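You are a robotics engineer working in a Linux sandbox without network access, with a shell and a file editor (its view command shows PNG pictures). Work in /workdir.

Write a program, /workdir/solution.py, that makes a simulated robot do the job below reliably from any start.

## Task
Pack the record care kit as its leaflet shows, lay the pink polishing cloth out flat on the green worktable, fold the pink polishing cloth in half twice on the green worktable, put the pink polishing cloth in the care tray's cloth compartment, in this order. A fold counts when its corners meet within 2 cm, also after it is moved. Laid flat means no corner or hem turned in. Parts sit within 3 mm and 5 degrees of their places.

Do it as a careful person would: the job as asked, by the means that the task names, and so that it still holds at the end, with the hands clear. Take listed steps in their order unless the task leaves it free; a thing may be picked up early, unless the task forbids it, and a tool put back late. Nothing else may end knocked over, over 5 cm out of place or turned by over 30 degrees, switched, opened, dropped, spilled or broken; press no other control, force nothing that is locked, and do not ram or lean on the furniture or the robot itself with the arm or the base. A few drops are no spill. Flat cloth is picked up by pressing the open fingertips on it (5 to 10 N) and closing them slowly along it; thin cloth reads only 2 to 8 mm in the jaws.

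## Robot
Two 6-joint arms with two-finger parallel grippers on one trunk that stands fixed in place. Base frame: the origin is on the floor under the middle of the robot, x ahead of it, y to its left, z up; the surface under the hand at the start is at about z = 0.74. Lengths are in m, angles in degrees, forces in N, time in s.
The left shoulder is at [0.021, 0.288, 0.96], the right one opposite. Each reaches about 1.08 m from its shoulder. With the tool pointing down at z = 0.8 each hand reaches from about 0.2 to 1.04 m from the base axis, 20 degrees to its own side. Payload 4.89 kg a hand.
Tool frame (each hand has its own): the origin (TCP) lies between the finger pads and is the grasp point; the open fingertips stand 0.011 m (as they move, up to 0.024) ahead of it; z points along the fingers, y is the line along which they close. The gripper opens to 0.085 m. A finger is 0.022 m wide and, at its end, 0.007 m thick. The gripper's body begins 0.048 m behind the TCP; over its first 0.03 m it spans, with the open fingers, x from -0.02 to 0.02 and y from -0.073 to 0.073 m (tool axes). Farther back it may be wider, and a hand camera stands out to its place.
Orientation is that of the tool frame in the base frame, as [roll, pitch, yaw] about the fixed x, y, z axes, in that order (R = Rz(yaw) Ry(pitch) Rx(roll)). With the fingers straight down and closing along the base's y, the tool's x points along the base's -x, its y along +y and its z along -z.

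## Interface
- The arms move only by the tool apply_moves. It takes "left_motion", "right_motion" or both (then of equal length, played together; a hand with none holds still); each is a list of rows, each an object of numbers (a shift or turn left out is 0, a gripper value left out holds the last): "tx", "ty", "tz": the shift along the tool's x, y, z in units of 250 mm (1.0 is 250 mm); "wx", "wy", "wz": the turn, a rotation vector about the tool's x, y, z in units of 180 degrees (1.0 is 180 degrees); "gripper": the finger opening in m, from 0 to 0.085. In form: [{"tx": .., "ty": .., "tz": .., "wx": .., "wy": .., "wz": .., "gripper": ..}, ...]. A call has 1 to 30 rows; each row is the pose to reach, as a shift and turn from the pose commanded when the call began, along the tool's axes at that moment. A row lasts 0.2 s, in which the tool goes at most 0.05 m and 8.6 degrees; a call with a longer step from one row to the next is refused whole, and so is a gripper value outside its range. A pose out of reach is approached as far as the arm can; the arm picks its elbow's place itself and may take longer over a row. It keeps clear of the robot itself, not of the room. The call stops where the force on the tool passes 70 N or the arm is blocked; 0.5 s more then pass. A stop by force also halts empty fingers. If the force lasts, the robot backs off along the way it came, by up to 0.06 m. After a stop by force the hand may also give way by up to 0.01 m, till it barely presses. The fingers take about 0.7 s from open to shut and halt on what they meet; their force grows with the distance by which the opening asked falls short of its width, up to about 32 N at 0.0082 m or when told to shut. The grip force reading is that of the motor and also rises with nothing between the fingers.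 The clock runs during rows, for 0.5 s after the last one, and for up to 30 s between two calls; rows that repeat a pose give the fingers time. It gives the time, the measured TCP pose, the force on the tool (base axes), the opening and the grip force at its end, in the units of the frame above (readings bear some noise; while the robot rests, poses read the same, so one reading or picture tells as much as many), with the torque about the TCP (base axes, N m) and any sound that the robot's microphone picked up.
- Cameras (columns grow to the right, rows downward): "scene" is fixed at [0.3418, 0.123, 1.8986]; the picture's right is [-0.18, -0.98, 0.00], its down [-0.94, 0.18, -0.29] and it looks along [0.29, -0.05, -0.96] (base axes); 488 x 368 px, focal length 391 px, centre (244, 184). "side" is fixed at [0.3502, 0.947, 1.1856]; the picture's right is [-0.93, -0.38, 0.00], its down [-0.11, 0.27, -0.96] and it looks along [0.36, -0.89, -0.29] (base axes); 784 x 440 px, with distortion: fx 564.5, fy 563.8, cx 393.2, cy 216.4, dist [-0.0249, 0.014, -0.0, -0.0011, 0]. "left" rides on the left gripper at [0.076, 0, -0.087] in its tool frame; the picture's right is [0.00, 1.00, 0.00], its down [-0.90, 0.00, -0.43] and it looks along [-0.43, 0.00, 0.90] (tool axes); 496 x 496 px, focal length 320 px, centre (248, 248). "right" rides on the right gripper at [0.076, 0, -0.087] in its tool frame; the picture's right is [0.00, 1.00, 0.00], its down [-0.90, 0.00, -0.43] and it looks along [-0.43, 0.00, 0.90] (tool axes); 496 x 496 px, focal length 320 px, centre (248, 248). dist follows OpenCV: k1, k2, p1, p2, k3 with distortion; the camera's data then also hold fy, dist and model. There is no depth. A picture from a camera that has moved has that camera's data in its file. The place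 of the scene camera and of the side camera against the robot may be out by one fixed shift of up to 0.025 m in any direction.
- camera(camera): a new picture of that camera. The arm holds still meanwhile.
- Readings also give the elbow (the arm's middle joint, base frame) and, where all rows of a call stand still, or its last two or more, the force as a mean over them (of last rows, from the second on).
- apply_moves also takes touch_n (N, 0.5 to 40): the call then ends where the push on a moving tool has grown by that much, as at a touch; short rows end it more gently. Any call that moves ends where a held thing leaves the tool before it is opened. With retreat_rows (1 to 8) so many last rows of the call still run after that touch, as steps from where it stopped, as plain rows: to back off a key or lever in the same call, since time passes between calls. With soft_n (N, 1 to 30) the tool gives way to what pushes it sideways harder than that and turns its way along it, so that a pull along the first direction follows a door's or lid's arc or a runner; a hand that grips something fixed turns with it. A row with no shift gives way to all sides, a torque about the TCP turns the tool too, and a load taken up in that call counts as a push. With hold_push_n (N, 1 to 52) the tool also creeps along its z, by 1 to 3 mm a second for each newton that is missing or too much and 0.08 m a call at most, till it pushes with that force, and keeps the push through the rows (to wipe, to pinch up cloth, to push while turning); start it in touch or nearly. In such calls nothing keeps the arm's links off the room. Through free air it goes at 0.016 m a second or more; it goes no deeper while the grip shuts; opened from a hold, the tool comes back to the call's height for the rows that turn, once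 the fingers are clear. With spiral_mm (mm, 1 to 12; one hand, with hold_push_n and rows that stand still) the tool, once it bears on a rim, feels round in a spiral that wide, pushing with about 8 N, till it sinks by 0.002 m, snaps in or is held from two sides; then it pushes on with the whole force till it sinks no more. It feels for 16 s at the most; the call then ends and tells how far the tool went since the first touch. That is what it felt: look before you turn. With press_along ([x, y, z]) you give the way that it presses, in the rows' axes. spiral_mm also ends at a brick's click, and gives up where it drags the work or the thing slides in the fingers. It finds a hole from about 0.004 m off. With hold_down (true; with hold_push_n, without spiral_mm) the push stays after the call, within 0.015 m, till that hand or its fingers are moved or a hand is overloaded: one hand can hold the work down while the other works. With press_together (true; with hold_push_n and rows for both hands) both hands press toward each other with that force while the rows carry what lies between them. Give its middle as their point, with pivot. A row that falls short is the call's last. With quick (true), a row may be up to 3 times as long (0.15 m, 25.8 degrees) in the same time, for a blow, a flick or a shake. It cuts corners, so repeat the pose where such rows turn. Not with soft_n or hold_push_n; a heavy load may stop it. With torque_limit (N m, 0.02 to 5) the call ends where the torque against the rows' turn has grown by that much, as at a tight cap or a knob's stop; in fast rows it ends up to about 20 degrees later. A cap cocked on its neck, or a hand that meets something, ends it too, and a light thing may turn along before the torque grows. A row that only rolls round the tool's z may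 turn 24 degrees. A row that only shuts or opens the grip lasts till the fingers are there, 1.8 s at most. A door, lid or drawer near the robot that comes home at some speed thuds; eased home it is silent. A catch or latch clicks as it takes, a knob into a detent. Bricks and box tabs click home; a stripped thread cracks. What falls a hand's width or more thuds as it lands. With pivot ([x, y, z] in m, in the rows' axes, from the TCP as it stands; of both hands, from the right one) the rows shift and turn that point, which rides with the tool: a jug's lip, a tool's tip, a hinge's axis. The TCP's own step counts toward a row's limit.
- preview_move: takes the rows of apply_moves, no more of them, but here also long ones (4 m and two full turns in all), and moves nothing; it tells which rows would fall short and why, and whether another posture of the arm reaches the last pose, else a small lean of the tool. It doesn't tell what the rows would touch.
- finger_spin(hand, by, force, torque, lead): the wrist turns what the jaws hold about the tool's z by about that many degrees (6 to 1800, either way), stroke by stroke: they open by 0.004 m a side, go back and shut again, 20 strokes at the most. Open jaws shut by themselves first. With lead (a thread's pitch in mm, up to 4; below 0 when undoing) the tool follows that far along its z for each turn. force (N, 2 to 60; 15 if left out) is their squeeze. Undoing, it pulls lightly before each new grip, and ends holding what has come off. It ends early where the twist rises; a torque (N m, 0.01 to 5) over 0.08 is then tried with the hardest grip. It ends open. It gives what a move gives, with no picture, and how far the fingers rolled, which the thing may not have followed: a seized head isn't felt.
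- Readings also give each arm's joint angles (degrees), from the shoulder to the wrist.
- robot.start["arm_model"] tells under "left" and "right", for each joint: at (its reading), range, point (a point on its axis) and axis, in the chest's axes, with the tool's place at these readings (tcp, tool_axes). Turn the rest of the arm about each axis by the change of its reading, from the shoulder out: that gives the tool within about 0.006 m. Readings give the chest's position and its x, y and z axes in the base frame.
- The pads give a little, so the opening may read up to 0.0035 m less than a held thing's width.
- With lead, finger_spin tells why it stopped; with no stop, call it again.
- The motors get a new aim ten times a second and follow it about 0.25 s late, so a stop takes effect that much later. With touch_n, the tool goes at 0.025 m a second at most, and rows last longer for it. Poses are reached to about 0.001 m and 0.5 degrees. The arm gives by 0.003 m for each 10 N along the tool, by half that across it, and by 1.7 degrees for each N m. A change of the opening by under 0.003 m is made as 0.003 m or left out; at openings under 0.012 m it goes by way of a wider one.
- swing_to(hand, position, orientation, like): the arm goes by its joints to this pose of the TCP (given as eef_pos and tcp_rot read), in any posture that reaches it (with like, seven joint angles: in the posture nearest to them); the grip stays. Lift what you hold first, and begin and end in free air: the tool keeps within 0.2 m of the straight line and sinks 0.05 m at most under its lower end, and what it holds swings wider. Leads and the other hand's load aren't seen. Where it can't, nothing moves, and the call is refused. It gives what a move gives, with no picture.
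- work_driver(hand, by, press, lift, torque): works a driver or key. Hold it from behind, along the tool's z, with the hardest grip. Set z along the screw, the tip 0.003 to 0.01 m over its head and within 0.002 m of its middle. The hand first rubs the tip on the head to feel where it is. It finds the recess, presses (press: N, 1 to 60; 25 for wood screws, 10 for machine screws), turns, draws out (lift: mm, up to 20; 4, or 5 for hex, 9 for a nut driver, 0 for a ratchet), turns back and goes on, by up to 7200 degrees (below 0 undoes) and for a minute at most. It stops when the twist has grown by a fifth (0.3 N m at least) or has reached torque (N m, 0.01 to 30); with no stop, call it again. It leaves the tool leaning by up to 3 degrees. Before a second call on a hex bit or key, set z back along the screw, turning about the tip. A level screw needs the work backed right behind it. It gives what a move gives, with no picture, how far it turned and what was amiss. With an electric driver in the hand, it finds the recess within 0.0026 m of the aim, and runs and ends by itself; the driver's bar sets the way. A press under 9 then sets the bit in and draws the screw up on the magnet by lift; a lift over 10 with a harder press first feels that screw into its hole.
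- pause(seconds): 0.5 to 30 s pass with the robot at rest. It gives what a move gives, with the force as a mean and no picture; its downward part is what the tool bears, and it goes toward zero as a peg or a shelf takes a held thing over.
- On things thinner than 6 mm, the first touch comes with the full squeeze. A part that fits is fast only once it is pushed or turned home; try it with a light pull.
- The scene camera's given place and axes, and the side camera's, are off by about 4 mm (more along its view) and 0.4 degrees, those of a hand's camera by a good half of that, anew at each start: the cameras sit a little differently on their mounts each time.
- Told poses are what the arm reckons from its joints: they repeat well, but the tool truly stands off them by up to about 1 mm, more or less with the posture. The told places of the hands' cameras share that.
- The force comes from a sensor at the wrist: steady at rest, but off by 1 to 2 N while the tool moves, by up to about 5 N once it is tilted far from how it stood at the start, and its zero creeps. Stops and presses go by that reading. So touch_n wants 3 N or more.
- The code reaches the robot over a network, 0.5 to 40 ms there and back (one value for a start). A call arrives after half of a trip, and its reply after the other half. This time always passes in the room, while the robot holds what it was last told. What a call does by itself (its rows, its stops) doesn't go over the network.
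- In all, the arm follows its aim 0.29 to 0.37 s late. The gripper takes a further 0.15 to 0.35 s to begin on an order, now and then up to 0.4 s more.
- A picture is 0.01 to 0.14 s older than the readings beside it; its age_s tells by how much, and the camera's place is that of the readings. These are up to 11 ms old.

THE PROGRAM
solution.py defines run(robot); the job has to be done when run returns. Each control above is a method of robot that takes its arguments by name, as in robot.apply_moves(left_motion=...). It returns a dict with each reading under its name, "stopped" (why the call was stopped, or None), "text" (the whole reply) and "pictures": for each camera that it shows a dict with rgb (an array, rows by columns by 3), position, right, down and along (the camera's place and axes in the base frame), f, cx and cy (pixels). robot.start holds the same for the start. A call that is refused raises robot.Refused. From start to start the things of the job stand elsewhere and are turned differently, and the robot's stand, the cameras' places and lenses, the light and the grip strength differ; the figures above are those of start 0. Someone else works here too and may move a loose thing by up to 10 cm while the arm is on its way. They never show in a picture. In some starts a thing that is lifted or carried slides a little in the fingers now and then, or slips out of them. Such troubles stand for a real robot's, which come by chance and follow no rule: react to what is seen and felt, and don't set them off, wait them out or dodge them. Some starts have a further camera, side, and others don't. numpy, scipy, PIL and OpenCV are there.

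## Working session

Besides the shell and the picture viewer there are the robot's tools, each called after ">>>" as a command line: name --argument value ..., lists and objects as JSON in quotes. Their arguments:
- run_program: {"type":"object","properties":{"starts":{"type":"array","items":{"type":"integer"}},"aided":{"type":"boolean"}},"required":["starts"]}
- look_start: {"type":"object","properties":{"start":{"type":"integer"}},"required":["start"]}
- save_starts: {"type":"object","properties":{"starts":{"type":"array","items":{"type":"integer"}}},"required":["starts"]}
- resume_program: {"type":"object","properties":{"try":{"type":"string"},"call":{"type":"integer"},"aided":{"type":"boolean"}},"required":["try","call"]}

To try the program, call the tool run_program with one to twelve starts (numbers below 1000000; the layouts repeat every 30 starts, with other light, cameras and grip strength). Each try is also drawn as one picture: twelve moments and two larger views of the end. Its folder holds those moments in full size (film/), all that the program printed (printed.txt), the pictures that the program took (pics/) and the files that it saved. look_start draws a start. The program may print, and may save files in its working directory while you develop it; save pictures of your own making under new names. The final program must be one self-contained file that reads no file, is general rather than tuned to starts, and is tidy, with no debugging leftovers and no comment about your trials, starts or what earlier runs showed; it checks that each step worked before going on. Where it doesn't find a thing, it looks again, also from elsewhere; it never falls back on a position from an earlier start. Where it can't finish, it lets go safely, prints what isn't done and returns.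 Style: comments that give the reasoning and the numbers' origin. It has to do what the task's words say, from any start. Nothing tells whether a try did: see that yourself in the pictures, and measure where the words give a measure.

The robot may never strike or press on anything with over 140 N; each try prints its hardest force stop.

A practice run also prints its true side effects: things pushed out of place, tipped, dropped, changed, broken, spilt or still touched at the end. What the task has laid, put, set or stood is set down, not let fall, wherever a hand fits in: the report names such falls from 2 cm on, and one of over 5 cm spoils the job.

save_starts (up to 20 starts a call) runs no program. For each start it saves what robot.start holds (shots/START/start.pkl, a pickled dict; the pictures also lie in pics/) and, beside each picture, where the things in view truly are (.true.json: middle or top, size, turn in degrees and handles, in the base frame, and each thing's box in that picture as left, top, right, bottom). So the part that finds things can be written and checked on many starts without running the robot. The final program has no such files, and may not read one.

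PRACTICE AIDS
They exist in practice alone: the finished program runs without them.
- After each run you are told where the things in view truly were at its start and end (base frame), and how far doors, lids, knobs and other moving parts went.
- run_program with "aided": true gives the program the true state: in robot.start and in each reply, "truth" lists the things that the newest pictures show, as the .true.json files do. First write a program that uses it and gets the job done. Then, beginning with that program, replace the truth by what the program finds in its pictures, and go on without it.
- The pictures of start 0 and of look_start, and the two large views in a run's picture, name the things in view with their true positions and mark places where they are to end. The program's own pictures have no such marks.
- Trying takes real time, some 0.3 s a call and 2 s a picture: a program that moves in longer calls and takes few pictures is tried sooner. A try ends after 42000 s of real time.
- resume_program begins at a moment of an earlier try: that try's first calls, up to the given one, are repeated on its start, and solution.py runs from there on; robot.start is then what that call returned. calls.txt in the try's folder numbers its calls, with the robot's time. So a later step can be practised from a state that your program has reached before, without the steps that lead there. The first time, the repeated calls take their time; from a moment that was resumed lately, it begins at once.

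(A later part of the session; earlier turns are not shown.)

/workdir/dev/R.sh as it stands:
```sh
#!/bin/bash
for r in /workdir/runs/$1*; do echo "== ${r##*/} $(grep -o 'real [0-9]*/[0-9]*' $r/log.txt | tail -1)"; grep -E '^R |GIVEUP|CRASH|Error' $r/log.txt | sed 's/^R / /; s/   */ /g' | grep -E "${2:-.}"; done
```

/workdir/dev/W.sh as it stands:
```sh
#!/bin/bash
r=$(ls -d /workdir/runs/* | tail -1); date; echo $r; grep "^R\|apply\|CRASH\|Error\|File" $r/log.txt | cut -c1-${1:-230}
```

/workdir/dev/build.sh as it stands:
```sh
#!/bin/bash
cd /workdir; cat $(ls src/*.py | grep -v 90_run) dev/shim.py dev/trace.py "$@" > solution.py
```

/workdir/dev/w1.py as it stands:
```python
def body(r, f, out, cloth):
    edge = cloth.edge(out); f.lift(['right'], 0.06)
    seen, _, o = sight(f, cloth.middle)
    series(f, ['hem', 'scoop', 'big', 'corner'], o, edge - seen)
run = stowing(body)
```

View /tmp/m.png

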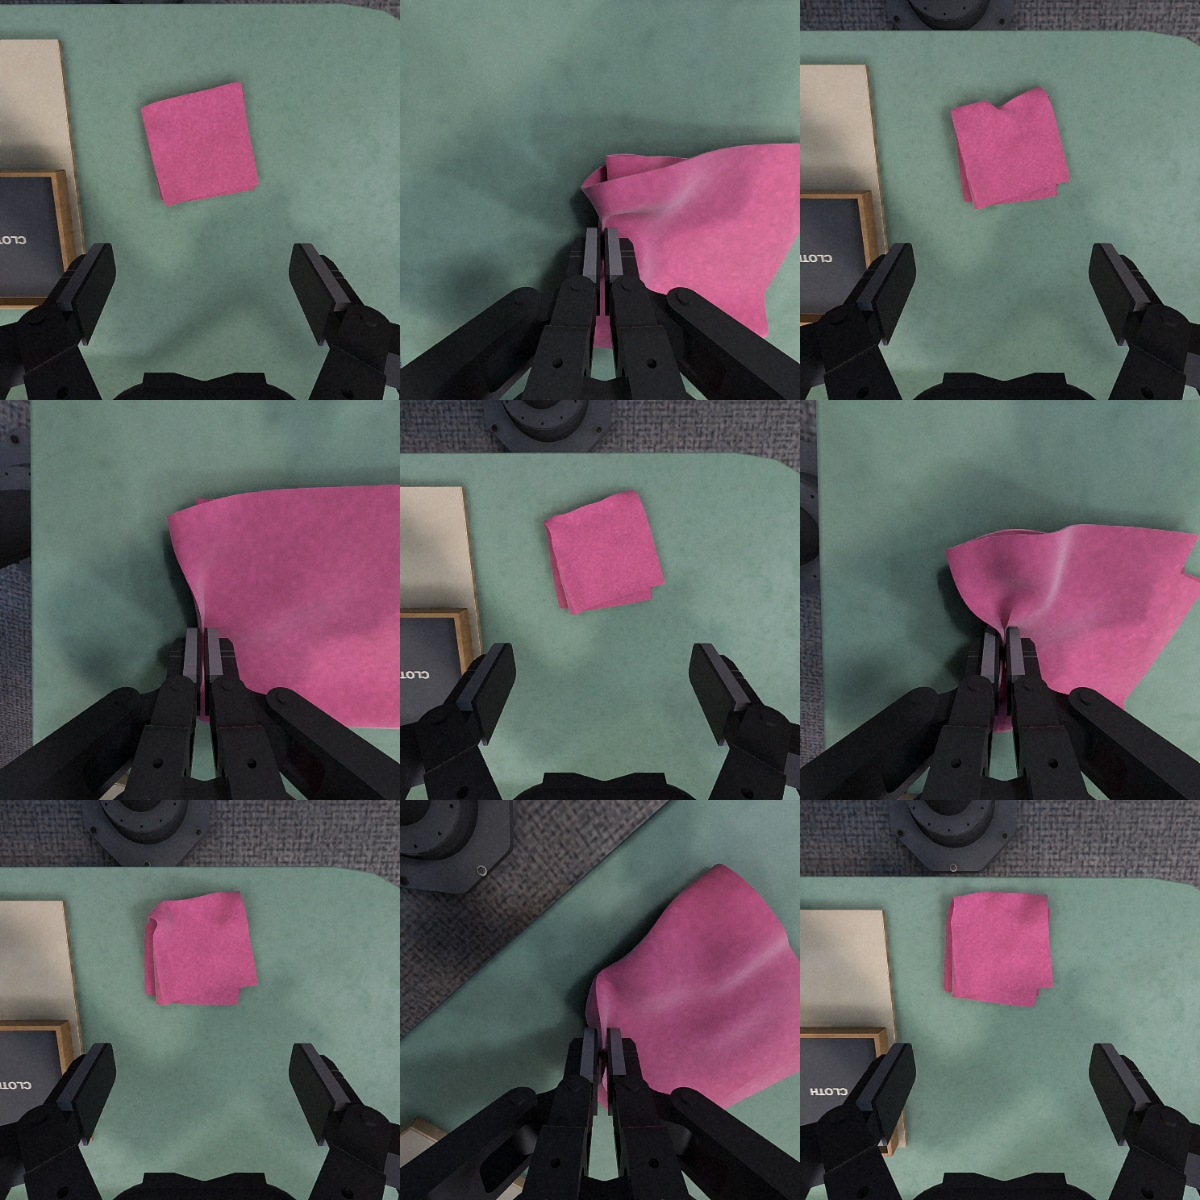

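```bash
cd /workdir; sed -i "s/\['hem', 'scoop', 'big', 'corner'\]/['scoop', 'scoop']/" dev/w1.py; dev/build.sh dev/c0.py dev/w0.py dev/w1.py; tail -5 solution.py; for r in 071 072 073; do dev/R.sh $r 'stowgrip' | cut -c1-200; done | head -50
```

```text
def body(r, f, out, cloth):
    edge = cloth.edge(out); f.lift(['right'], 0.06)
    seen, _, o = sight(f, cloth.middle)
    series(f, ['scoop', 'scoop'], o, edge - seen)
run = stowing(body)
== 071_start960 real 2/1574
 stowgrip True 4.4
== 071_start962 real 1/703
 stowgrip True 4.8
== 071_start965 real 1/1619
== 071_start968 real 1/765
 stowgrip True 4.8
== 071_start970 real 2/1741
 stowgrip True 4.4
== 071_start972 real 1/852
 stowgrip True 4.4
== 071_start975 real 1/754
 stowgrip True 3.6
== 071_start977 real 1/1061
 stowgrip True 4.3
== 071_start979 real 1/740
 stowgrip True 4.1
== 071_start982 real 1/1111
 stowgrip True 3.6
== 071_start985 real 1/712
 stowgrip True 4.2
== 071_start988 real 1/760
 stowgrip True 3.7
== 072_start907 real 1/717
 stowgrip True 4.7
== 072_start909 real 1/745
 stowgrip True 4.3
== 072_start911 real 1/745
 stowgrip True 4.6
== 072_start914 real 1/819
 stowgrip True 4.1
== 072_start916 real 1/806
== 072_start917 real 2/866
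== 072_start918 real 3/989
== 072_start923 real 1/677
 stowgrip True 4.3
== 072_start924 real 2/671
 stowgrip True 4.0
== 072_start926 real 1/754
 stowgrip True 4.1
== 072_start927 real 1/758
 stowgrip True 4.7
== 072_start929 real 1/758
 stowgrip True 4.2
== 073_start887 real 1/995
 stowgrip True 2.8
== 073_start900 real 2/963
== 073_start922 real 1/1063
 stowgrip True 4.4
== 073_start930 real 1/924
```

>>> resume_program --try "076_start1021" --call 251 --aided true

```text
start 1021: the program ran to its end; ended at 393 s after 35 calls; force stops 0; side effects: none; picture: runs/082_start1021/film.png
truly, at the start (base frame, m): record care tray middle [0.677, -0.2, 0.761], turned -90.0 degrees; blue cleaner bottle middle [0.556, 0.121, 0.788], turned 67.0 degrees; orange cleaner bottle middle [0.53, -0.385, 0.776], turned -93.0 degrees; yellow stylus brush middle [0.53, -0.082, 0.774], turned -90.0 degrees; silver record weight middle [0.446, -0.027, 0.768], turned 152.0 degrees; black stylus scale middle [0.465, -0.365, 0.76], turned -84.0 degrees; walnut record brush middle [0.461, -0.23, 0.765], turned -104.0 degrees; green bubble level middle [0.478, -0.118, 0.76], turned -64.0 degrees; brass spindle adapter middle [0.53, -0.31, 0.765], turned -88.0 degrees; red stylus box middle [0.53, -0.148, 0.762], turned -85.0 degrees; purple stylus gel pot middle [0.533, -0.232, 0.762], turned -95.0 degrees; pink polishing cloth middle [0.75, 0.341, 0.758], its own corners [[0.761, 0.466, 0.76], [0.75, 0.364, 0.741], [0.83, 0.269, 0.741], [0.659, 0.336, 0.741]], 32% lying open; green worktable top [0.72, -0.18, 0.74], turned -90.0 degrees; care tray's cloth compartment top [0.677, -0.079, 0.755], turned -90.0 degrees; beige work board middle [0.605, -0.2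, 0.744], turned -90.0 degrees
truly, at the end (base frame, m): record care tray middle [0.677, -0.2, 0.761], turned -90.0 degrees; blue cleaner bottle middle [0.735, -0.254, 0.802], turned 85.0 degrees; orange cleaner bottle middle [0.735, -0.317, 0.782], turned -107.0 degrees; yellow stylus brush middle [0.734, -0.375, 0.78], turned -136.0 degrees; silver record weight middle [0.675, -0.264, 0.774], turned 153.0 degrees; black stylus scale middle [0.677, -0.36, 0.766], turned -90.0 degrees; walnut record brush middle [0.615, -0.287, 0.771], turned 90.0 degrees; green bubble level middle [0.614, -0.379, 0.766], turned -154.0 degrees; brass spindle adapter middle [0.735, -0.195, 0.771], turned 4.0 degrees; red stylus box middle [0.675, -0.193, 0.768], turned 180.0 degrees; purple stylus gel pot middle [0.617, -0.194, 0.768], turned 12.0 degrees; pink polishing cloth middle [0.502, 0.183, 0.744], its own corners [[0.516, 0.271, 0.747], [0.546, 0.254, 0.746], [0.547, 0.257, 0.741], [0.535, 0.257, 0.741]], 30% lying open; green worktable top [0.72, -0.18, 0.74], turned -90.0 degrees; care tray's cloth compartment top [0.677, -0.079, 0.755], turned -90.0 degrees
```

```bash
cd /workdir; dev/W.sh 300; cd runs/082_start1021/pics; python -c "
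import cv2, numpy as np, glob
ims=[cv2.imread(f) for f in sorted(glob.glob('*_right.png'))]
ims=[cv2.resize(i,(496,496)) for i in ims]+[np.zeros((496,496,3),np.uint8)]
cv2.imwrite('/tmp/m.png', np.vstack([np.hstack(ims[k:k+3]) for k in (0,3)]))
"
```

```text
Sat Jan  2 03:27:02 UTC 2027
/workdir/runs/082_start1021
R pose [0.4936 0.1733 0.7678] out [-0.9759 -0.2181] [ 0.4 -0.3  0.1] corners z [8. 4. 2. 1.] in [124. 128. 131. 118.] lat [64. 55. 57. 61.]
 [2] apply 3  real 4/5 t 355.4  ('r', [0.4935, 0.1733, 0.8275], [175.0, 0.0, 102.6], [0.7, -0.3, -0.5], 0.0401)
 [3] apply 6 {'quick': True} real 3/8 t 357.3  ('r', [0.601, 0.1865, 0.9802], [179.9, -11.9, 179.9], [-0.6, -1.5, 0.2], 0.0852)
 [6] apply 6 {'quick': True} real 2/12 t 359.4  ('r', [0.4947, 0.1737, 0.8049], [174.7, 0.0, 102.1], [0.6, -0.1, -0.2], 0.0377)
 [7] apply 3  real 2/14 t 360.6  ('r', [0.495, 0.1734, 0.7927], [174.9, 0.1, 102.2], [0.8, 0.0, 0.2], 0.0377)
 [8] apply 4  real 5/18 t 362.0  ('r', [0.4949, 0.1735, 0.7658], [174.9, 0.1, 102.2], [0.9, -0.4, 0.4], 0.0377)
 [9] apply 3  real 6/24 t 363.3  ('r', [0.4951, 0.1736, 0.7649], [175.0, 0.0, 102.2], [-0.5, -2.0, 8.3], 0.0377)
 [10] apply 3  real 6/30 t 364.5  ('r', [0.4954, 0.1737, 0.7648], [175.2, 0.0, 102.2], [-1.5, -3.5, 12.9], 0.0379)
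 [11] apply 13  real 27/57 t 367.7  ('r', [0.5133, 0.1794, 0.7683], [-176.7, -0.2, 102.1], [-2.9, -0.8, 13.5], 0.0031)
R nip gap 3.1 tipz 4.3 [-1.5 -3.5 12.9] [-2.9 -0.8 13.5]
 [12] apply 2  real 9/66 t 368.8  ('r', [0.5131, 0.1792, 0.778], [-176.7, -0.2, 102.2], [0.1, -0.9, -0.5], 0.0031)
R scoop closed top moved in -21 lat 12 err 33 in [ 0. 25. 27. 15.] lat [  0. -21. -18. -16.] gap 3.1 top 41 real 68
 [15] apply 5  real 14/82 t 370.5  ('r', [0.4824, 0.1728, 0.7704], [-180.0, -0.1, 102.1], [1.1, -0.2, 1.1], 0.0031)
 [16] apply 5  real 12/94 t 372.5  ('r', [0.4711, 0.1703, 0.7702], [-179.9, -0.1, 102.1], [0.6, -0.7, -0.3], 0.0305)
 [17] apply 2  real 3/97 t 373.6  ('r', [0.4711, 0.1704, 0.8201], [-180.0, -0.1, 102.1], [0.2, -0.6, -0.2], 0.0305)
 [18] apply 6 {'quick': True} real 2/98 t 375.4  ('r', [0.574, 0.1819, 0.9795], [179.9, -12.0, -180.0], [0.1, -1.0, -0.3], 0.0852)
R scoop free top moved in -22 lat 14 err 35 in [ 0. 27. 29. 16.] lat [  0. -23. -19. -17.] gap 85.2 top 22 real 100
R spans [139. 146.]
 [21] apply 6 {'quick': True} real 2/102 t 377.3  ('r', [0.4688, 0.1731, 0.8051], [175.0, -0.1, 105.4], [0.4, -0.1, -0.1], 0.0367)
 [22] apply 3  real 2/103 t 378.6  ('r', [0.4688, 0.1731, 0.7923], [175.0, -0.1, 105.4], [0.8, -0.4, 0.0], 0.0367)
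 [23] apply 4  real 4/107 t 380.0  ('r', [0.469, 0.1732, 0.7659], [175.0, -0.1, 105.4], [0.4, -0.5, 0.1], 0.0367)
 [24] apply 3  real 5/113 t 381.2  ('r', [0.4694, 0.1733, 0.7649], [175.1, -0.1, 105.4], [-0.6, -2.4, 8.7], 0.0367)
 [25] apply 3  real 6/119 t 382.4  ('r', [0.4691, 0.1732, 0.7648], [175.1, -0.1, 105.4], [-0.3, -1.9, 12.2], 0.0372)
 [26] apply 13  real 25/144 t 385.7  ('r', [0.4866, 0.1799, 0.7683], [-176.7, 0.0, 105.5], [-2.7, -0.8, 14.1], 0.0031)
R nip gap 3.1 tipz 4.3 [-0.3 -1.9 12.2] [-2.7 -0.8 14.1]
 [27] apply 2  real 6/151 t 386.7  ('r', [0.486, 0.1805, 0.7781], [-176.7, 0.2, 105.5], [0.8, -0.9, -0.3], 0.0031)
R scoop closed top moved in 2 lat 1 err 34 in [ 0. 23. 26. 13.] lat [  0. -25. -22. -19.] gap 3.1 top 44 real 152
 [30] apply 5  real 10/162 t 388.4  ('r', [0.4553, 0.1715, 0.7704], [-179.8, 0.2, 105.5], [0.2, -0.2, 0.4], 0.0031)
 [31] apply 5  real 10/172 t 390.5  ('r', [0.4444, 0.1688, 0.7701], [-179.8, 0.2, 105.5], [0.7, -0.5, -0.1], 0.03)
 [32] apply 2  real 3/175 t 391.5  ('r', [0.4443, 0.1689, 0.8197], [-179.8, 0.2, 105.5], [0.3, -0.6, -0.5], 0.03)
 [33] apply 6 {'quick': True} real 2/177 t 393.3  ('r', [0.5454, 0.1817, 0.979], [179.8, -11.9, 180.0], [-0.2, -0.9, -0.4], 0.0852)
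R scoop free top moved in 1 lat 0 err 35 in [ 0. 24. 26. 15.] lat [  0. -24. -22. -19.] gap 85.2 top 21 real 179
R spans [137. 147.]
```

View /tmp/m.png

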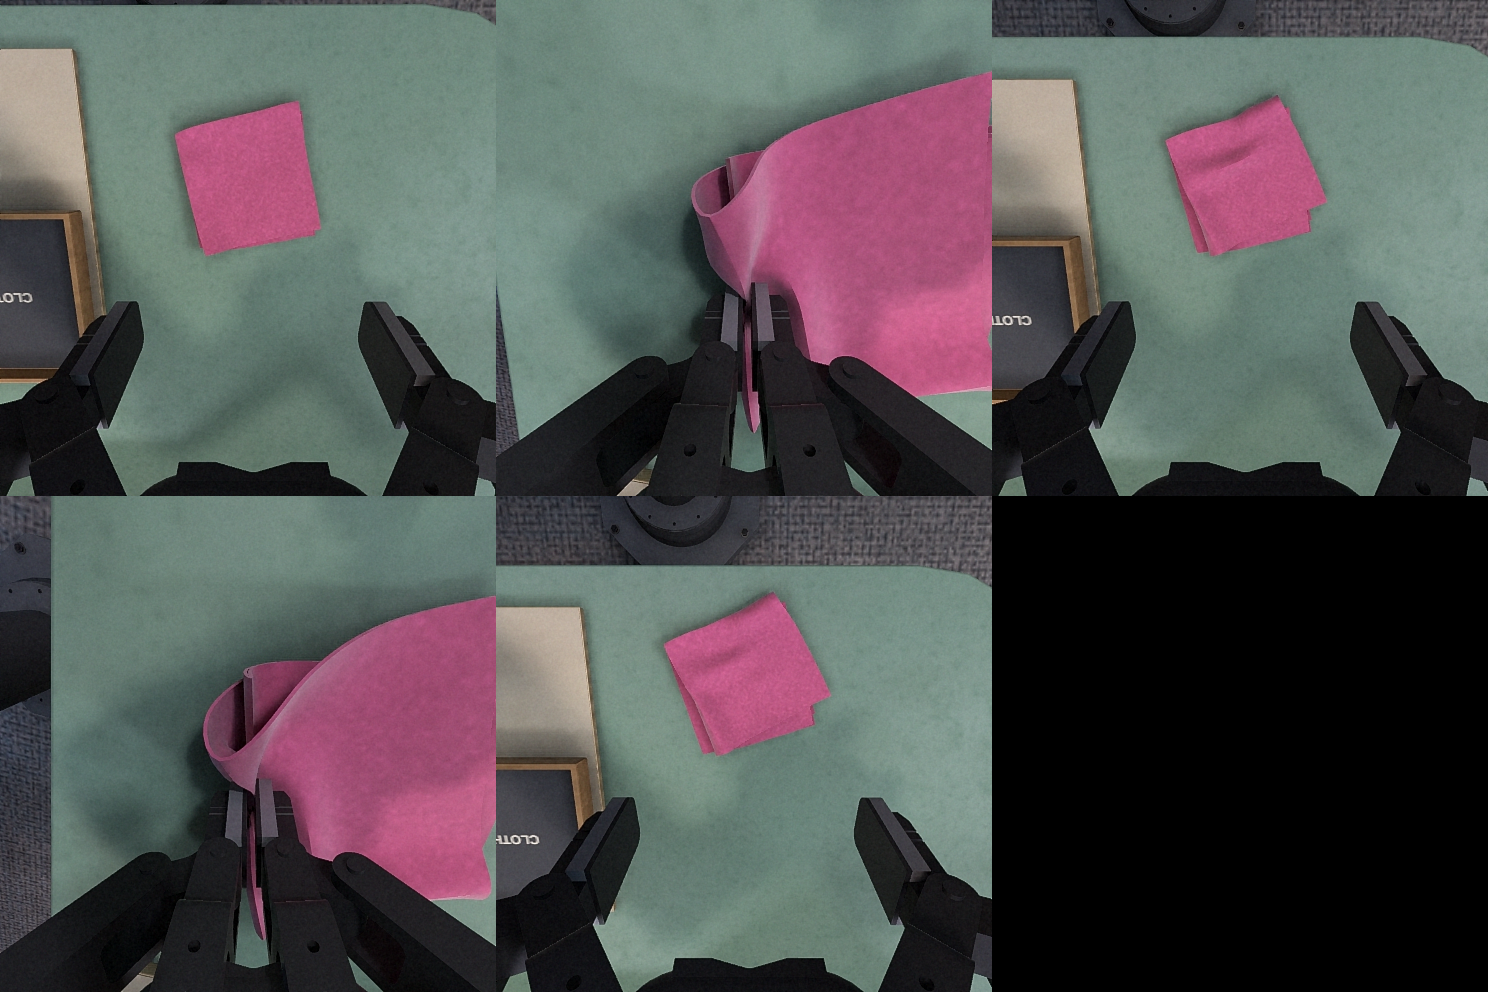

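```bash
cd /workdir; cat src/66_fold.py src/90_run.py; grep -n "def quad" -A28 src/60_outline.py; grep -n "CLOTH_BAY =\|TRAY_SIZE =\|TRAY_TOP =\|POCKET_FLOOR =" src/*.py; cat dev/n3.py | head -70
```

```text
# ------------------------------------------------------------------------------------------------
# Folding the cloth
# ------------------------------------------------------------------------------------------------

FOLD_OPENINGS = (0.046, 0.054, 0.040)   # narrower jaws raise no pleat, much wider ones a flat-topped one
TWO_LAYERS = 0.0027                     # a pleat of one layer reads some 2 mm in the jaws, one of two 3 to 5 mm
STRIP_HEADING = 15                      # nearer to straight ahead, the two wrists would meet
HALF_HANG = 0.113                       # how far half the cloth hangs below the fingertips, less the pleat
LEAD = 30                               # the hands' lean into the way they go as they lay a fold down
SPLAY = 8                               # the right hand's lean away from the left one, for the wrists' room
ARCH_OPENING = 0.075                    # the arch is some 60 mm wide at its foot
ARCH_TILT = 4.5                         # the jaws' tilt; it leaves 3 mm more to the half that will lie underneath
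ARCH_FLANK = 0.050                      # what those jaws gather of each half, with what has risen before
ARCH_CREST = ARCH_FLANK - 0.018         # the right fingertips, 18 mm below the crest, stand so much higher


def lies_folded(cloth, length, tolerance):
    """Whether the outline is that of a neat fold, half the cloth's side wide and that long.

    A fold's bulge and the blur add some 5 mm to each span; layers that miss each other add their offset.
    """
    excess = cloth.spans() - [CLOTH_SIDE / 2, length]
    return (excess.min() > -0.015 and excess.max() < tolerance and cloth.sides().min() > CLOTH_SIDE / 2 - 0.018
            and cloth.area > 0.9 * length * CLOTH_SIDE / 2)


def hem_ends(view, near, out):
    """The two ends of the strip's side that faces that way, seen from a hand just over it; or None."""
    pixels = np.argwhere(ndimage.binary_opening(pink_in(view)))[:, ::-1]
    points = view.on_plane(pixels, TABLE_Z + 0.003)[:, :2] - near
    points = points[dist(points, 0) < 0.17]
    along, outward = points @ left_of(out), points @ out
    # The side's middle rises with the arch, so its place is taken where it still lies on the table.
    bands = [outward[abs(along - at) < 0.008] for at in (-0.055, 0.055)]
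    if not all(map(len, bands)):
        return None
    side = near + out * np.mean([band.max() for band in bands])
    return np.array([side + left_of(out) * along[np.argmax(outward + sign * along)] for sign in (-1, 1)])


class Folder(Flattener):
    """Folds the flat cloth twice.

    Each time it is lifted by the line of the fold to be. Its halves then hang alike, so their corners meet
    without being aimed at. They flare by some 25 mm, which the hands' lead and a drag over the table take
    out of the half that comes to lie underneath.
    """

    def fold_once(self, cloth):
        """Double the cloth from the middles of its side hems, into a strip that points at the robot."""
        outs = {hand: cloth.axis(side) for hand, side in SIDES.items()}
        heading = bearing(outs["left"])
        points = {hand: cloth.edge(out) - 0.010 * out for hand, out in outs.items()}
        pinches = {hand: self.pinches(hand, heading, [(points[hand], opening) for opening in FOLD_OPENINGS])
                   for hand in HANDS}
        if not all(pinches.values()):
            self.fetch(cloth)
        elif self.take(**pinches):
            self.lay_strip(heading)
        self.let_go(*HANDS)

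    def lay_strip(self, heading, drag=0.075):
        """Lift the held middle line, turn it from that heading to the strip's, and lay it down."""
        tips, way = np.array([self.tip(hand)[:2] for hand in HANDS]), toward(STRIP_HEADING - 90)
        middle, end = tips.mean(0), self.spot + 0.05 * way
        start, tracks = end - (HALF_HANG + drag) * way, {hand: [] for hand in HANDS}
        for (hand, side), share in itertools.product(SIDES.items(), np.linspace(0, 1, 6)):
            turn = share * (STRIP_HEADING - heading)
            point = middle + share * (start - middle) + side[1] * dist(*tips) / 2 * toward(heading + turn)
            tracks[hand].append(self.reaching(hand, level(point, TABLE_Z + HALF_HANG + 0.022),
                                              self.yaw(hand) + turn, self.lean(hand) + share * LEAD * way))
        self.place = end - 0.06 * way
        if self.arms.move(step=0.03, settle=2, **tracks):
            self.drape(HANDS, way, trailing(HALF_HANG, drag), LEAD)

    def fold_twice(self, cloth):
        """Double the strip, whose fold lies on the right and whose two hems lie on the left.

        Nothing ties those hems together, and a pinch there often misses the lower one. So the right hand
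        pinches the fold and tips it up, which arches both layers, and the left jaws clamp that arch.
        """
        out = cloth.axis(LEFT)
        fold, hems = cloth.edge(-out) + 0.010 * out, cloth.edge(out) - 0.004 * out
        foot, apart = self.raise_arch(fold, hems, out), dist(fold, hems) - 0.002
        if foot is not None and self.clamp_arch(foot, out, apart):
            self.lay_arch(out, apart)
        self.let_go(*HANDS)

    def pinch_both_layers(self, pinch):
        """Pinch the strip with the right hand. A pleat of the upper layer alone is drawn flat again."""
        if not self.set_down(right=pinch):
            return False
        self.close(["right"], firmly=True)
        if self.arms.gap("right") > TWO_LAYERS:
            return True
        self.arms.move(right=shifted(self.arms.aim["right"], -0.008 * UP), options={"sprung": True})
        self.unpinch(["right"], pinch.opening)
        self.lift(["right"], 0.03)
        return False

    def raise_arch(self, fold, hems, out):
        """Pinch the strip at the fold and tip it up; returns where the hems' middle has gone, or None."""
        roll = (4 - SPLAY) * out
        right = self.pinches("right", bearing(out), [(fold - 0.003 * index * out, opening)
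                                                     for index, opening in enumerate(FOLD_OPENINGS)], roll)
        left = self.pinches("left", bearing(out) - 180, [(hems + 0.012 * out, WIDE_OPEN)])
        if not (left and right and self.approach(left=left[0], right=right[0])):
            return None
        # The strip may have been moved since it was seen.
        before = hem_ends(self.bench.look("left"), hems, out)
        if before is None or dist(before.mean(0), hems) > 0.016 or not any(map(self.pinch_both_layers, right)):
            return None
        tipped = with_tip(level(fold, TABLE_Z + 0.034), self.yaw("right"), roll - 18 * out)
        if not (self.holds("right") and self.arms.move(step=0.008, turn=5, settle=1, right=tipped)):
            return None
        # An arch that reaches the hems draws their ends together by some 30 mm.
        after = hem_ends(self.bench.look("left"), hems, out)
        if after is None or dist(*before) - dist(*after) < 0.008:
            return None
        return hems + after.mean(0) - before.mean(0)

    def clamp_arch(self, foot, out, apart):
        """Shut the left jaws on the arch's flanks, while the right hand rises with its crest.

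        The fingertips stay 8 mm over the table. Pressing on it, they would drag the upper layer alone.
        """
        arms = self.arms
        left = self.pinches("left", bearing(out) - 180, [(foot, ARCH_OPENING)], -ARCH_TILT * left_of(out))
        if not (left and arms.move(left=shifted(left[0].frame, 0.07 * UP), grip={"left": ARCH_OPENING})
                and arms.move(left=shifted(left[0].frame, 0.008 * UP), step=0.02, settle=1)):
            return False
        crest = with_tip(level(foot - apart * out, TABLE_Z + 0.014 + ARCH_CREST), self.yaw("right"),
                         -(SPLAY + 10) * out)
        gaps = np.linspace(arms.gap("left"), 0, 7)
        tracks = {"left": [shifted(arms.aim["left"], (fingertip(gap) - fingertip(gaps[0])) * UP)
                           for gap in np.pad(np.maximum(gaps, 0.006), (1, 2), "edge")],
                  "right": [arms.aim["right"]] * 2 + arms.line("right", arms.aim["right"], crest, 6) + [crest] * 2}
        if not arms.play(tracks, {"left": [None, *closing(gaps), None, None, None]}, sprung=True):
            arms.move(right=crest, grip={"left": 0.0}, settle=3)
        arms.set_grip(left=0.0)
        return self.holds(*HANDS) and arms.gap("left") > TWO_LAYERS

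    def lay_arch(self, out, apart, drag=0.07):
        """Lift the clamped strip clear of the table, and lay it down with the new fold toward the robot."""
        arms, way, hang = self.arms, left_of(out), CLOTH_SIDE / 2 - ARCH_FLANK
        yaws, lead = {hand: self.yaw(hand) for hand in HANDS}, LEAD + 3

        def right_at(point, crest_lean, lean):
            crest = ARCH_CREST * spin(level(left_of(way)), crest_lean) @ UP
            return self.reaching("right", point - level(apart * out) + crest, yaws["right"], lean * way - SPLAY * out)

        def carry(marks, lean, step):
            points = [level(point, TABLE_Z + height) for point, height in marks]
            return arms.move(left=[self.reaching("left", point, yaws["left"], lean * way) for point in points],
                             right=[right_at(point, lean, lean) for point in points], step=step, settle=1)

        end = self.spot + (0.075 - ARCH_CREST) * way + apart / 2 * out
        start = end - (hang + drag) * way
        marks = [(start + run * way, height) for height, run in trailing(hang, drag, 0.008)[::2]] + [(end, 0.008)]
        if not (carry([(self.tip("left"), hang + 0.015)], 0, 0.025) and carry([(start, hang + 0.02)], lead, 0.03)
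                and carry(marks, lead, 0.03)):
            return
        self.place = end - 0.06 * out
        # The left hand leaves sideways. The right one then leads the crest over and down, lest it fall back.
        arms.set_grip(left=0.022)
        arms.move(step=0.02, left=[shifted(arms.aim["left"], level(run * out, rise))
                                   for run, rise in ((0.035, 0.004), (0.07, 0.04))])
        arms.move(step=0.015, right=[right_at(level(end + run * way, TABLE_Z + 0.006), angle, lead)
                                     for angle, run in ((60, 0.002), (90, 0.006))])

    def fold(self, cloth, slack):
        """Fold the flat cloth twice; returns its outline, or None if a fold isn't neat."""
        for step, length, z, tolerance in ((self.fold_once, CLOTH_SIDE, 0.002, 0.014),
                                           (self.fold_twice, CLOTH_SIDE / 2, 0.004, 0.015)):
            before = cloth.area
            for _ in range(3):
                step(cloth)
                cloth = self.see((0.34, 0.42, 0.48), TABLE_Z + z)
                if cloth.area < 0.95 * before:      # else the hands missed it, and it lies as it did
                    break
            if not lies_folded(cloth, length, tolerance + slack):
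                return None
        return cloth


# ------------------------------------------------------------------------------------------------
# The job
# ------------------------------------------------------------------------------------------------

def stand_clear(packer, folder):
    """Set down whatever is held, and take both hands up."""
    if packer.part is not None and packer.holding():
        try:
            packer.set_down()
        except GiveUp:
            # With no free place for it, the part goes down where the hand is.
            packer.arms.move(right=at_height(packer.arms.aim["right"], TABLE_Z), step=0.005, options={"touch_n": 4})
            packer.let_go(packer.width + RELEASE)
    holding = [hand for hand in HANDS if folder.holds(hand)]
    if holding and folder.bare is not None:
        folder.let_go(*holding)
    folder.rise()


def run(robot):
    bench = Bench(robot)
    packer, folder = Packer(bench), Stower(bench)
    undone = ["packing the kit", "laying the cloth flat, folding it and stowing it"]
    try:
        bench.take_stock()
        packer.pack_all()
        undone.pop(0)
        folder.finish()
        undone = ["the last check of the kit"]
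        packer.pack_all()
        print("The kit is packed, and the cloth lies folded twice in its compartment.")
    except (GiveUp, robot.Refused) as trouble:
        print(f"Stopped, because {trouble}. Not done: {'; '.join(undone)}.")
    stand_clear(packer, folder)
91:    def quad(self):
92-        """The four outermost points, anticlockwise, for a cloth that lies as a rectangle."""
93-        box = cv2.boxPoints(cv2.minAreaRect((1000 * self.points).astype(np.float32)))
94-        outward = toward(bearing(box[1] - box[0]) + 45 + 90 * np.arange(4)).T
95-        tips = self.points[(self.points @ outward.T).argmax(0)]
96-        return tips + 0.0015 * outward       # blur rounds off that much
97-
98-    def axis(self, near):
99-        """The direction of that pair of its sides which runs nearest to the given one."""
100-        sides = np.roll(self.quad(), -1, 0) - self.quad()
101-        ways = unit([sides[0] - sides[2], sides[1] - sides[3], sides[2] - sides[0], sides[3] - sides[1]])
102-        return ways[(ways @ near).argmax()]
103-
104-    def edge(self, out):
105-        """The middle of the side that faces that way: its outermost point within a finger's width.
106-
107-        A rolled corner or a ripple shortens the side at one end, so the middle is taken from the nearest
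108-        chord behind it that has the cloth's full length.
109-        """
110-        outward, along = self.points @ out, self.points @ left_of(out)
111-        chords = {depth: along[abs(outward.max() - outward - depth) < 0.003] for depth in np.arange(0.02, 0.11, 0.01)}
112-        depth = min((depth for depth in chords if len(chords[depth])),
113-                    key=lambda depth: abs(np.ptp(chords[depth]) - CLOTH_SIDE) + 0.03 * depth)
114-        middle = (chords[depth].min() + chords[depth].max()) / 2
115-        return middle * left_of(out) + out * outward[abs(along - middle) < 0.011].max()
116-
117-    def prong(self, near):
118-        """What sticks out farthest across a heap's length, on the side that is nearer to that point."""
119-        middle = self.points.mean(0)
src/25_kit.py:6:POCKET_FLOOR, FOAM_TOP, TRAY_TOP = 0.755, 0.765, 0.773
src/25_kit.py:8:TRAY_SIZE = np.array([0.420, 0.190])
src/42_tray.py:7:CLOTH_BAY = (-0.122, np.array([0.166, 0.178]))
LIMIT[0] = 720
def body(r, f): f.finish()
run = guarded(body)
```

```bash
cd /workdir; cat src/64_flatten.py; cat dev/n1.py; grep -n "    def move" -A42 src/10_arms.py
```

```text
# ------------------------------------------------------------------------------------------------
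# Laying the cloth flat
# ------------------------------------------------------------------------------------------------

# A corner pinch's distance behind the tip, and its opening. Astride the corner, the fingers stand on the
# table and buckle up all that lies between them. On top of it, they gather the upper layer alone.
ASTRIDE, ON_TOP = (0.013, 0.060), (0.028, 0.046)
HANG_Z = TABLE_Z + 0.34             # from here the cloth hangs free, whichever points are held
HEM_APART = CLOTH_SIDE - 0.022      # the fingertips' distance with a hem just straight between them
# The hands' heights and ways as they lay the spread cloth down, one pair a row. They start briskly, so that the
# lower corners swing back before they land and aren't run over; they end slowly, so that the cloth isn't thrown.
SWEEP = ((0.225, 0.085), (0.175, 0.165), (0.125, 0.215), (0.100, 0.242), (0.075, 0.266), (0.050, 0.287),
         (0.025, 0.304), (0.006, 0.317), (0.006, 0.330))
FLATTEN_ROUNDS = 36

# For each hand its pinches and its final yaw, and the way in which the hands move as they lay the cloth down.
Spread = collections.namedtuple("Spread", "pinches yaws way")


def lies_flat(cloth, share=0.955):
    """Whether the outline has that share of the cloth's area and sides, like diagonals and four square corners.

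    Ripples take up to 5 % off the area, a hem turned in by a finger's width 8 %. A corner turned in
    leaves two blunt ones and shortens a diagonal; hems that are rolled toward a corner make it pointed.
    """
    square, quad = [corner.tip for corner in cloth.corners() if 60 < corner.angle < 110], cloth.quad()
    return (cloth.area > share * CLOTH_SIDE ** 2 and cloth.sides().min() > (share - 0.005) * CLOTH_SIDE
            and np.ptp(dist(quad[:2], quad[2:])) < (1 - share) * CLOTH_SIDE + 0.001
            and all(any(dist(tip, point) < 0.008 for tip in square) for point in quad))


class Flattener(ClothHands):
    """Opens the cloth by hanging it from two corners and dragging it down onto the table."""

    def __init__(self, bench):
        super().__init__(bench)
        self.rounds = iter(range(FLATTEN_ROUNDS))
        self.tried = []             # places where the hands have just been; other corners go before these
        self.untouched = True       # whether the cloth still lies as it was found
        self.stuck = False          # whether the last spreading opened the cloth no further

    @property
    def landing(self):
        """Where a corner is drawn to: the spot's corner nearest to the right arm."""
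        return self.spot - [0.10, 0.09]

    def worth(self, corner):
        return corner.chance * 0.4 ** sum(dist(corner.tip, point) < 0.04 for point in self.tried)

    def facing(self, corner):
        return unit(self.landing - corner.tip) @ corner.out

    def pairs(self, cloth, corners):
        """Pairs of corners with their worth as the two ends of a hem, best first."""
        rated = []
        for a, b in itertools.combinations(corners, 2):
            apart = dist(a.tip, b.tip) / CLOTH_SIDE
            # A hem in sight is no longer than the cloth's side; hung by a diagonal, the cloth stays doubled.
            fit = 0.04 if apart > 1.06 else apart ** 1.5 * (1.0 if cloth.between(a, b) < 1.07 * CLOTH_SIDE else 0.15)
            if apart > 0.35:
                rated.append((self.worth(a) * self.worth(b) * fit, a, b))
        return sorted(rated, key=lambda entry: -entry[0])

    def pinches_for(self, hand, corner, yaw):
        ways = (ON_TOP, ASTRIDE) if self.stuck and corner.angle > 75 else (ASTRIDE, ON_TOP)
        fingers = [corner.tip - 0.016 * corner.out + side * left_of(corner.out) for side in (-0.035, 0.035)]
        return self.pinches(hand, yaw, [(corner.tip - depth * corner.out, opening) for depth, opening in ways],
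                            ground=max(map(self.ground_at, fingers)))

    def hanging(self, way, apart, yaws, z):
        """Both hands' poses over the end of the spot from which the cloth is laid that way."""
        middle = self.spot + 0.015 * AHEAD - way * (CLOTH_SIDE / 2 + 0.055)
        return {hand: self.reaching(hand, level(middle + SIDES[hand] * apart / 2, z), yaws[hand]) for hand in HANDS}

    def plan_spread(self, cloth, **corners):
        """How to spread the cloth by these two corners, or None if the arms can't take them."""
        across = corners["left"].tip - corners["right"].tip
        apart, heading = np.linalg.norm(across), bearing(across)
        # The wrists meet unless the right hand is well beside the left arm, or far behind the left hand.
        beside = heading - bearing(corners["left"].tip - self.arms.axis["left"])
        if heading > 120 or apart < np.interp(beside, (25, 40, 65), (0.235, 0.20, 0.14), left=1):
            return None
        # The cloth stays on the side of the hem where it lies now, so that its corners aren't turned over.
        way = AHEAD * np.sign((cloth.points.mean(0) - corners["right"].tip) @ left_of(across))
        pinches, yaws = {}, {}
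        for hand, side in SIDES.items():
            corner = corners[hand]
            turn = 90 - heading + wrap(bearing(way + side) - bearing(corner.out) - 90 + heading)
            for yaw in self.yaws_for(hand, corner.tip, bearing(-corner.out), self.spot + CLOTH_SIDE / 2 * side, turn):
                camera_between = toward(yaw) @ unit(across) * side[1] > 0.3
                if not pinches.get(hand) and (apart > 0.21 or not camera_between):
                    pinches[hand], yaws[hand] = self.pinches_for(hand, corner, yaw), yaw + turn
            if not pinches.get(hand) or self.ground_at(corner.tip) > TABLE_Z:
                return None
        return Spread(pinches, yaws, way)

    def spread(self, pinches, yaws, way):
        """Lift two corners, draw them apart till the cloth is taut, and lay it down; tell whether that went well."""
        def apart():
            return dist(*map(self.tip, HANDS))

        taut_z, laid = TABLE_Z + CLOTH_SIDE + 0.03, False
        if not self.take(**pinches):
            self.tried += [pinches[hand][0].frame[:2, 3] for hand in HANDS if not self.holds(hand)]
        elif self.lift(HANDS, 0.12) and self.arms.move(**self.hanging(way, apart() - 0.01, yaws, HANG_Z)):
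            taut = not self.arms.move(step=0.005, options={"touch_n": 3}, **self.hanging(way, HEM_APART, yaws, HANG_Z))
            laid = (self.holds(*HANDS) and self.arms.move(**self.hanging(way, apart() - 0.005 * taut, yaws, taut_z))
                    and self.drape(HANDS, way, SWEEP, step=0.13, turn=20.0, settle=1, options={"quick": True}))
        if laid:
            self.unpinch(HANDS, 0.050)
            self.place, self.tried = self.spot, [self.tip(hand)[:2] for hand in HANDS]
        # If one hand has lost its corner on the way, the other lays the cloth out alone.
        holding = [hand for hand in HANDS if self.holds(hand)]
        if len(holding) == 1 and self.tip(holding[0])[2] > TABLE_Z + 0.05:
            self.let_go(OTHER[holding[0]])
            self.arms.move(**{OTHER[holding[0]]: at_height(self.arms.aim[OTHER[holding[0]]], SAFE_Z + 0.1)})
            self.aside(OTHER[holding[0]])
            self.draw(holding[0], self.yaw(holding[0]), hang=True)
        else:
            self.let_go(*HANDS)
        return laid

    def shortfall(self, cloth, way):
        """By how much ripples and rolls have shortened the middle line that runs that way."""
        out = cloth.axis(way)
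        return CLOTH_SIDE - (cloth.edge(out) - cloth.edge(-out)) @ out

    def unroll(self, cloth, way):
        """Drag the cloth that way or the opposite one, by its sounder hem, so that the other trails and unrolls."""
        def soundness(out):
            chances = [corner.chance for corner in cloth.corners() if (corner.tip - cloth.middle) @ out > 0]
            return sum(sorted(chances)[-2:])

        out = max((way, -way), key=lambda out: soundness(out) + 0.1 * np.sign(out @ (self.spot - cloth.middle)))
        self.smooth(cloth, out, 0.035 + np.clip(1.5 * self.shortfall(cloth, way), 0, 0.05))

    def fetch(self, cloth):
        """Drag an open cloth back to the spot."""
        out = cloth.axis(self.spot - cloth.middle)
        self.smooth(cloth, out, max((self.spot - cloth.middle) @ out, 0.03))

    def smooth(self, cloth, way, length=0.035):
        """Drag the cloth on under the open fingertips, by the middle of the hem that faces that way.

        A hem sags between the hands that hold its ends, and that leaves a ridge behind it.
        """
        out = cloth.axis(way)
        hem = cloth.edge(out) - 0.005 * out
        for hand in sorted(HANDS, key=lambda hand: abs(dist(hem, self.arms.axis[hand]) - 0.65)):
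            ends = self.pinches(hand, wrap(bearing(out), 180), [(hem, WIDE_OPEN), (hem + length * out, WIDE_OPEN)])
            if ends and self.approach(**{hand: ends[0]}) and self.set_down(**{hand: ends[0]}):
                self.press([hand], LIGHT_PRESS)
                self.arms.move(step=0.007, options={"sprung": True},
                               **{hand: shifted(self.arms.aim[hand], level(length * out))})
                self.lift([hand], 0.03)
                return

    def draw(self, hand, yaw, hang):
        """Bring the held corner to the landing with the rest trailing behind, low or after hanging it free."""
        start = self.spot + [0.12, 0.11 if hand == "left" else -0.02] if hang else self.tip(hand)[:2]
        way = unit(self.landing - start)
        path = [shifted(self.arms.aim[hand], 0.06 * UP), self.reaching(hand, level(start, HANG_Z), yaw)] if hang else []
        path += [self.reaching(hand, level(self.landing - back * way, TABLE_Z + z), yaw)
                 for back, z in ((0.03, 0.02), (0.0, 0.006))]
        if self.arms.move(step=0.035, **{hand: path}):
            self.place, self.tried = self.landing - 0.13 * way, [self.landing]
        else:
            self.tried.append(start)
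        self.let_go(hand)

    def pull(self, corner):
        """Draw one corner to where the right hand has room for it; tell whether a hand could get at it.

        Dragged outward over the table, the cloth unrolls. A corner that faces elsewhere would be dragged
        over the heap, so then the cloth is hung up and laid down afresh.
        """
        away = self.landing - corner.tip
        hang = np.linalg.norm(away) < 0.08 or self.facing(corner) < -0.45 or self.ground_at(corner.tip) > TABLE_Z
        turn = wrap(bearing(-AHEAD - LEFT if hang else away) - bearing(corner.out))
        for hand in HANDS:
            for yaw in self.yaws_for(hand, corner.tip, bearing(-corner.out), self.landing, turn):
                pinches = self.pinches_for(hand, corner, yaw)
                if not pinches:
                    continue
                if self.take(**{hand: pinches}):
                    self.draw(hand, yaw + turn, hang)
                else:
                    self.tried.append(corner.tip)
                    self.let_go(hand)
                return True
        return False

    def choose_spread(self, cloth, pulled):
        """The plan for the best pair of corners that the arms can take. After a pull any fair pair will do."""
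        pairs = self.pairs(cloth, cloth.corners())
        plans = (self.plan_spread(cloth, left=left, right=right) for worth, a, b in pairs
                 if worth >= (0.15 if pulled else 0.4) * pairs[0][0] for left, right in ((a, b), (b, a)))
        return next(filter(None, plans), None)

    def pull_best(self, cloth):
        """Pull the most promising corner that a hand can get at, or else the middle of a side.

        A cloth that was let fall lies in pleats along the heap's length; drawn across them, it opens most.
        """
        corners = sorted(cloth.corners(), key=lambda corner: -self.worth(corner) * (1.3 + self.facing(corner)))
        if self.untouched:
            corners, self.untouched = [cloth.prong(self.landing)] + corners, False
        blunt = [Corner(cloth.edge(out), out, 180, 0.0, 0.0) for out in (-AHEAD, LEFT, -LEFT, AHEAD)]
        if not any(map(self.pull, corners + blunt)):
            raise GiveUp("no hand gets at the cloth")

    def lay_flat(self):
        """Work at the cloth till it lies flat, and return its outline."""
        share, misses, last, laid_toward, drags = 0.0, 0, None, None, []
        for round_number in self.rounds:
            cloth = self.see()
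            # Much handling leaves creases that don't lie down again, so a little more is allowed for them.
            if lies_flat(cloth, np.interp(round_number, (7, 18), (0.955, 0.935))):
                return cloth
            before, share = share, cloth.area / CLOTH_SIDE ** 2
            self.stuck = not self.stuck and share < 1.1 * before < 0.7
            # Hands and fingers need 25 mm of bare table round a corner, so an open cloth is kept off the board.
            crowding = self.spot[1] - CLOTH_SIDE / 2 - cloth.points[:, 1].min()
            if last == "spread" and share > 0.78:
                self.smooth(cloth, laid_toward)
                last, drags = "smooth", [AHEAD, LEFT]
                continue
            # Each pinch creases a corner and a drag does not, so drags are tried before another spreading.
            if drags and share > (0.88 if last == "pull" else 0.8):
                drags.sort(key=lambda way: self.shortfall(cloth, way))
                self.unroll(cloth, drags.pop())
                last = "smooth"
                continue
            if last != "shift" and share > 0.6 and 0.012 < crowding < 0.07:
                self.smooth(cloth, LEFT, crowding + 0.015)
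                last = "shift"
                continue
            # A heap hides its hems, so it is drawn out first; so is a cloth that twice wouldn't be spread.
            pulled = last in ("pull", "shift")
            plan = self.choose_spread(cloth, pulled or share > 0.8) if misses < 2 and (pulled or share > 0.45) else None
            drags = []
            if plan is None and share > 0.8 and last != "shift":
                self.fetch(cloth)
                misses, last = 0, "shift"
            elif plan is None:
                self.pull_best(cloth)
                misses, last, drags = 0, "pull", [AHEAD, LEFT]
            elif self.spread(*plan):
                misses, last, laid_toward = 0, "spread", plan.way
            else:
                misses, last = misses + 1, "miss"
        raise GiveUp("the cloth could not be laid flat")


LIMIT[0] = 1500
import random as _random
ORDER = [0, 1, 2, 3]; AX = [AHEAD]
def look_truth():
    SPY[0].camera('scene'); return np.array(TRUTH['pink polishing cloth']['own_corners']) * 1000, 1000 * (TRUTH['pink polishing cloth']['top_z'] - TABLE_Z)
def now_truth(): return np.array(TRUTH['pink polishing cloth']['own_corners']) * 1000, 1000 * (TRUTH['pink polishing cloth']['top_z'] - TABLE_Z)
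def f0(a): return ' '.join('%4.0f' % x for x in a)
def strip_order(u):
    S, top = now_truth(); far = np.argsort(-S[:, :2] @ u)
    a, b = far[:2]; na = [k for k in far[2:] if (k - a) % 2][0]; nb = [k for k in far[2:] if k != na][0]
    ORDER[:] = [a, b, nb, na] if S[a, 2] + S[na, 2] > S[b, 2] + S[nb, 2] else [b, a, na, nb]
    return S[ORDER], top
def rec(tag, cloth):
    u = AX[0]; F, top = now_truth(); F = F[ORDER]; D = F - F[0]
    err = max(dist(a, b) for a in F for b in F)
    log('R', tag, 'v%d' % SPY[0].n, '| al', f0(D[1:, :2] @ u), 'lat', f0(D[1:, :2] @ left_of(u)), 'dz', f0(D[1:, 2]), 'top %.0f' % top, '| err %.0f' % err, 'spans %s' % (1000 * cloth.spans()).round(1), 'real %.0f' % (_time.time() - SPY[0].t0))
_lf = lies_folded
def lies_folded(cloth, length, tol):
    ok = _lf(cloth, length, tol)
    try:
        if length > 0.2:
            u = AX[0] = -left_of(cloth.axis(LEFT)); S, top = strip_order(u); v = left_of(u)
            log('R strip', ok, 'v%d' % SPY[0].n, 'far', f0([(S[1] - S[0])[:2] @ u, (S[1] - S[0])[:2] @ v]), 'near', f0([(S[2] - S[3])[:2] @ u, (S[2] - S[3])[:2] @ v]), 'top %.0f' % top, 'spans', (1000 * cloth.spans()).round(), 'real %.0f' % (_time.time() - SPY[0].t0))
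        else: rec('quarter %s' % ok, cloth)
    except Exception as e: log('R ?', ok, (1000 * cloth.spans()).round())
    return ok
_see3 = ClothHands.see
def see3(self, *a, **k):
    o = _see3(self, *a, **k)
    if len(a) > 1 and a[1] > POCKET_FLOOR:
        rec('tray', o); _pickle.dump((self.bench.tray, self.bench.mount, self.bench.gains), open('tray%d.pkl' % SPY[0].n, 'wb'))
    return o
ClothHands.see = see3
_pa = Stower.put_away
def pa(self, *a):
    ok = _pa(self, *a); log('R put_away', ok); return ok
Stower.put_away = pa
def tell(owner, name, text):
    old = getattr(owner, name)
    def g(self, *a, **k):
        r = old(self, *a, **k); log('R', name, text(self, r, *a)); return r
    setattr(owner, name, g)
tell(Folder, 'raise_arch', lambda s, r, fold, hems, out: 'None' if r is None else '%s gap %.1f' % ((1000 * (r - hems)).round(), 1000 * s.arms.gap('right')))
tell(Folder, 'clamp_arch', lambda s, r, *a: '%s %.1f' % (r, 1000 * s.arms.gap('left')))
tell(Flattener, 'lay_flat', lambda s, r: 'open %s area %.3f real %.0f' % (TRUTH['pink polishing cloth']['lies_open'], r.area / CLOTH_SIDE ** 2, _time.time() - SPY[0].t0))
_tk = ClothHands.take
def tk(self, *a, **k):
    r = _tk(self, *a, **k)
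    if SPY[0].tag.startswith('stow'): log('R stowgrip', r, *['%.1f' % (1000 * self.arms.gap(h)) for h in k if h in HANDS])
    return r
ClothHands.take = tk
trace(Packer, 'pack', enter=True); trace(Packer, 'pick', 'insert', 'set_down', 'all_seated')
133:    def move(self, grip=None, step=0.048, turn=8.2, settle=0, options=None, **goals):
134-        """Straight moves through the given poses (left=..., right=...), then `settle` rows at rest."""
135-        tracks = {hand: track + track[-1:] * settle for hand, track in self.route(goals, step, turn).items()}
136-        return self.play(tracks, grip, **(options or {}))
137-
138-    def travel(self, grip=None, **goals):
139-        """A brisk move through free air, with a row at rest so that a picture can follow."""
140-        return self.move(grip, step=0.075, turn=20.0, settle=1, options={"quick": True}, **goals)
141-
142-    def set_grip(self, **openings):
143-        return self.play({hand: [self.aim[hand]] for hand in openings}, openings)
144-
145-    def can_reach(self, **goals):
146-        """Whether the hands would get through these poses, by the robot's own preview."""
147-        tracks = self.route(goals, step=0.25, turn=60.0)
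148-        reply = self.robot.preview_move(**{hand + "_motion": self.rows(hand, track)
149-                                           for hand, track in tracks.items()})
150-        return not any("fall short" in key for key in reply)
151-
152-
```

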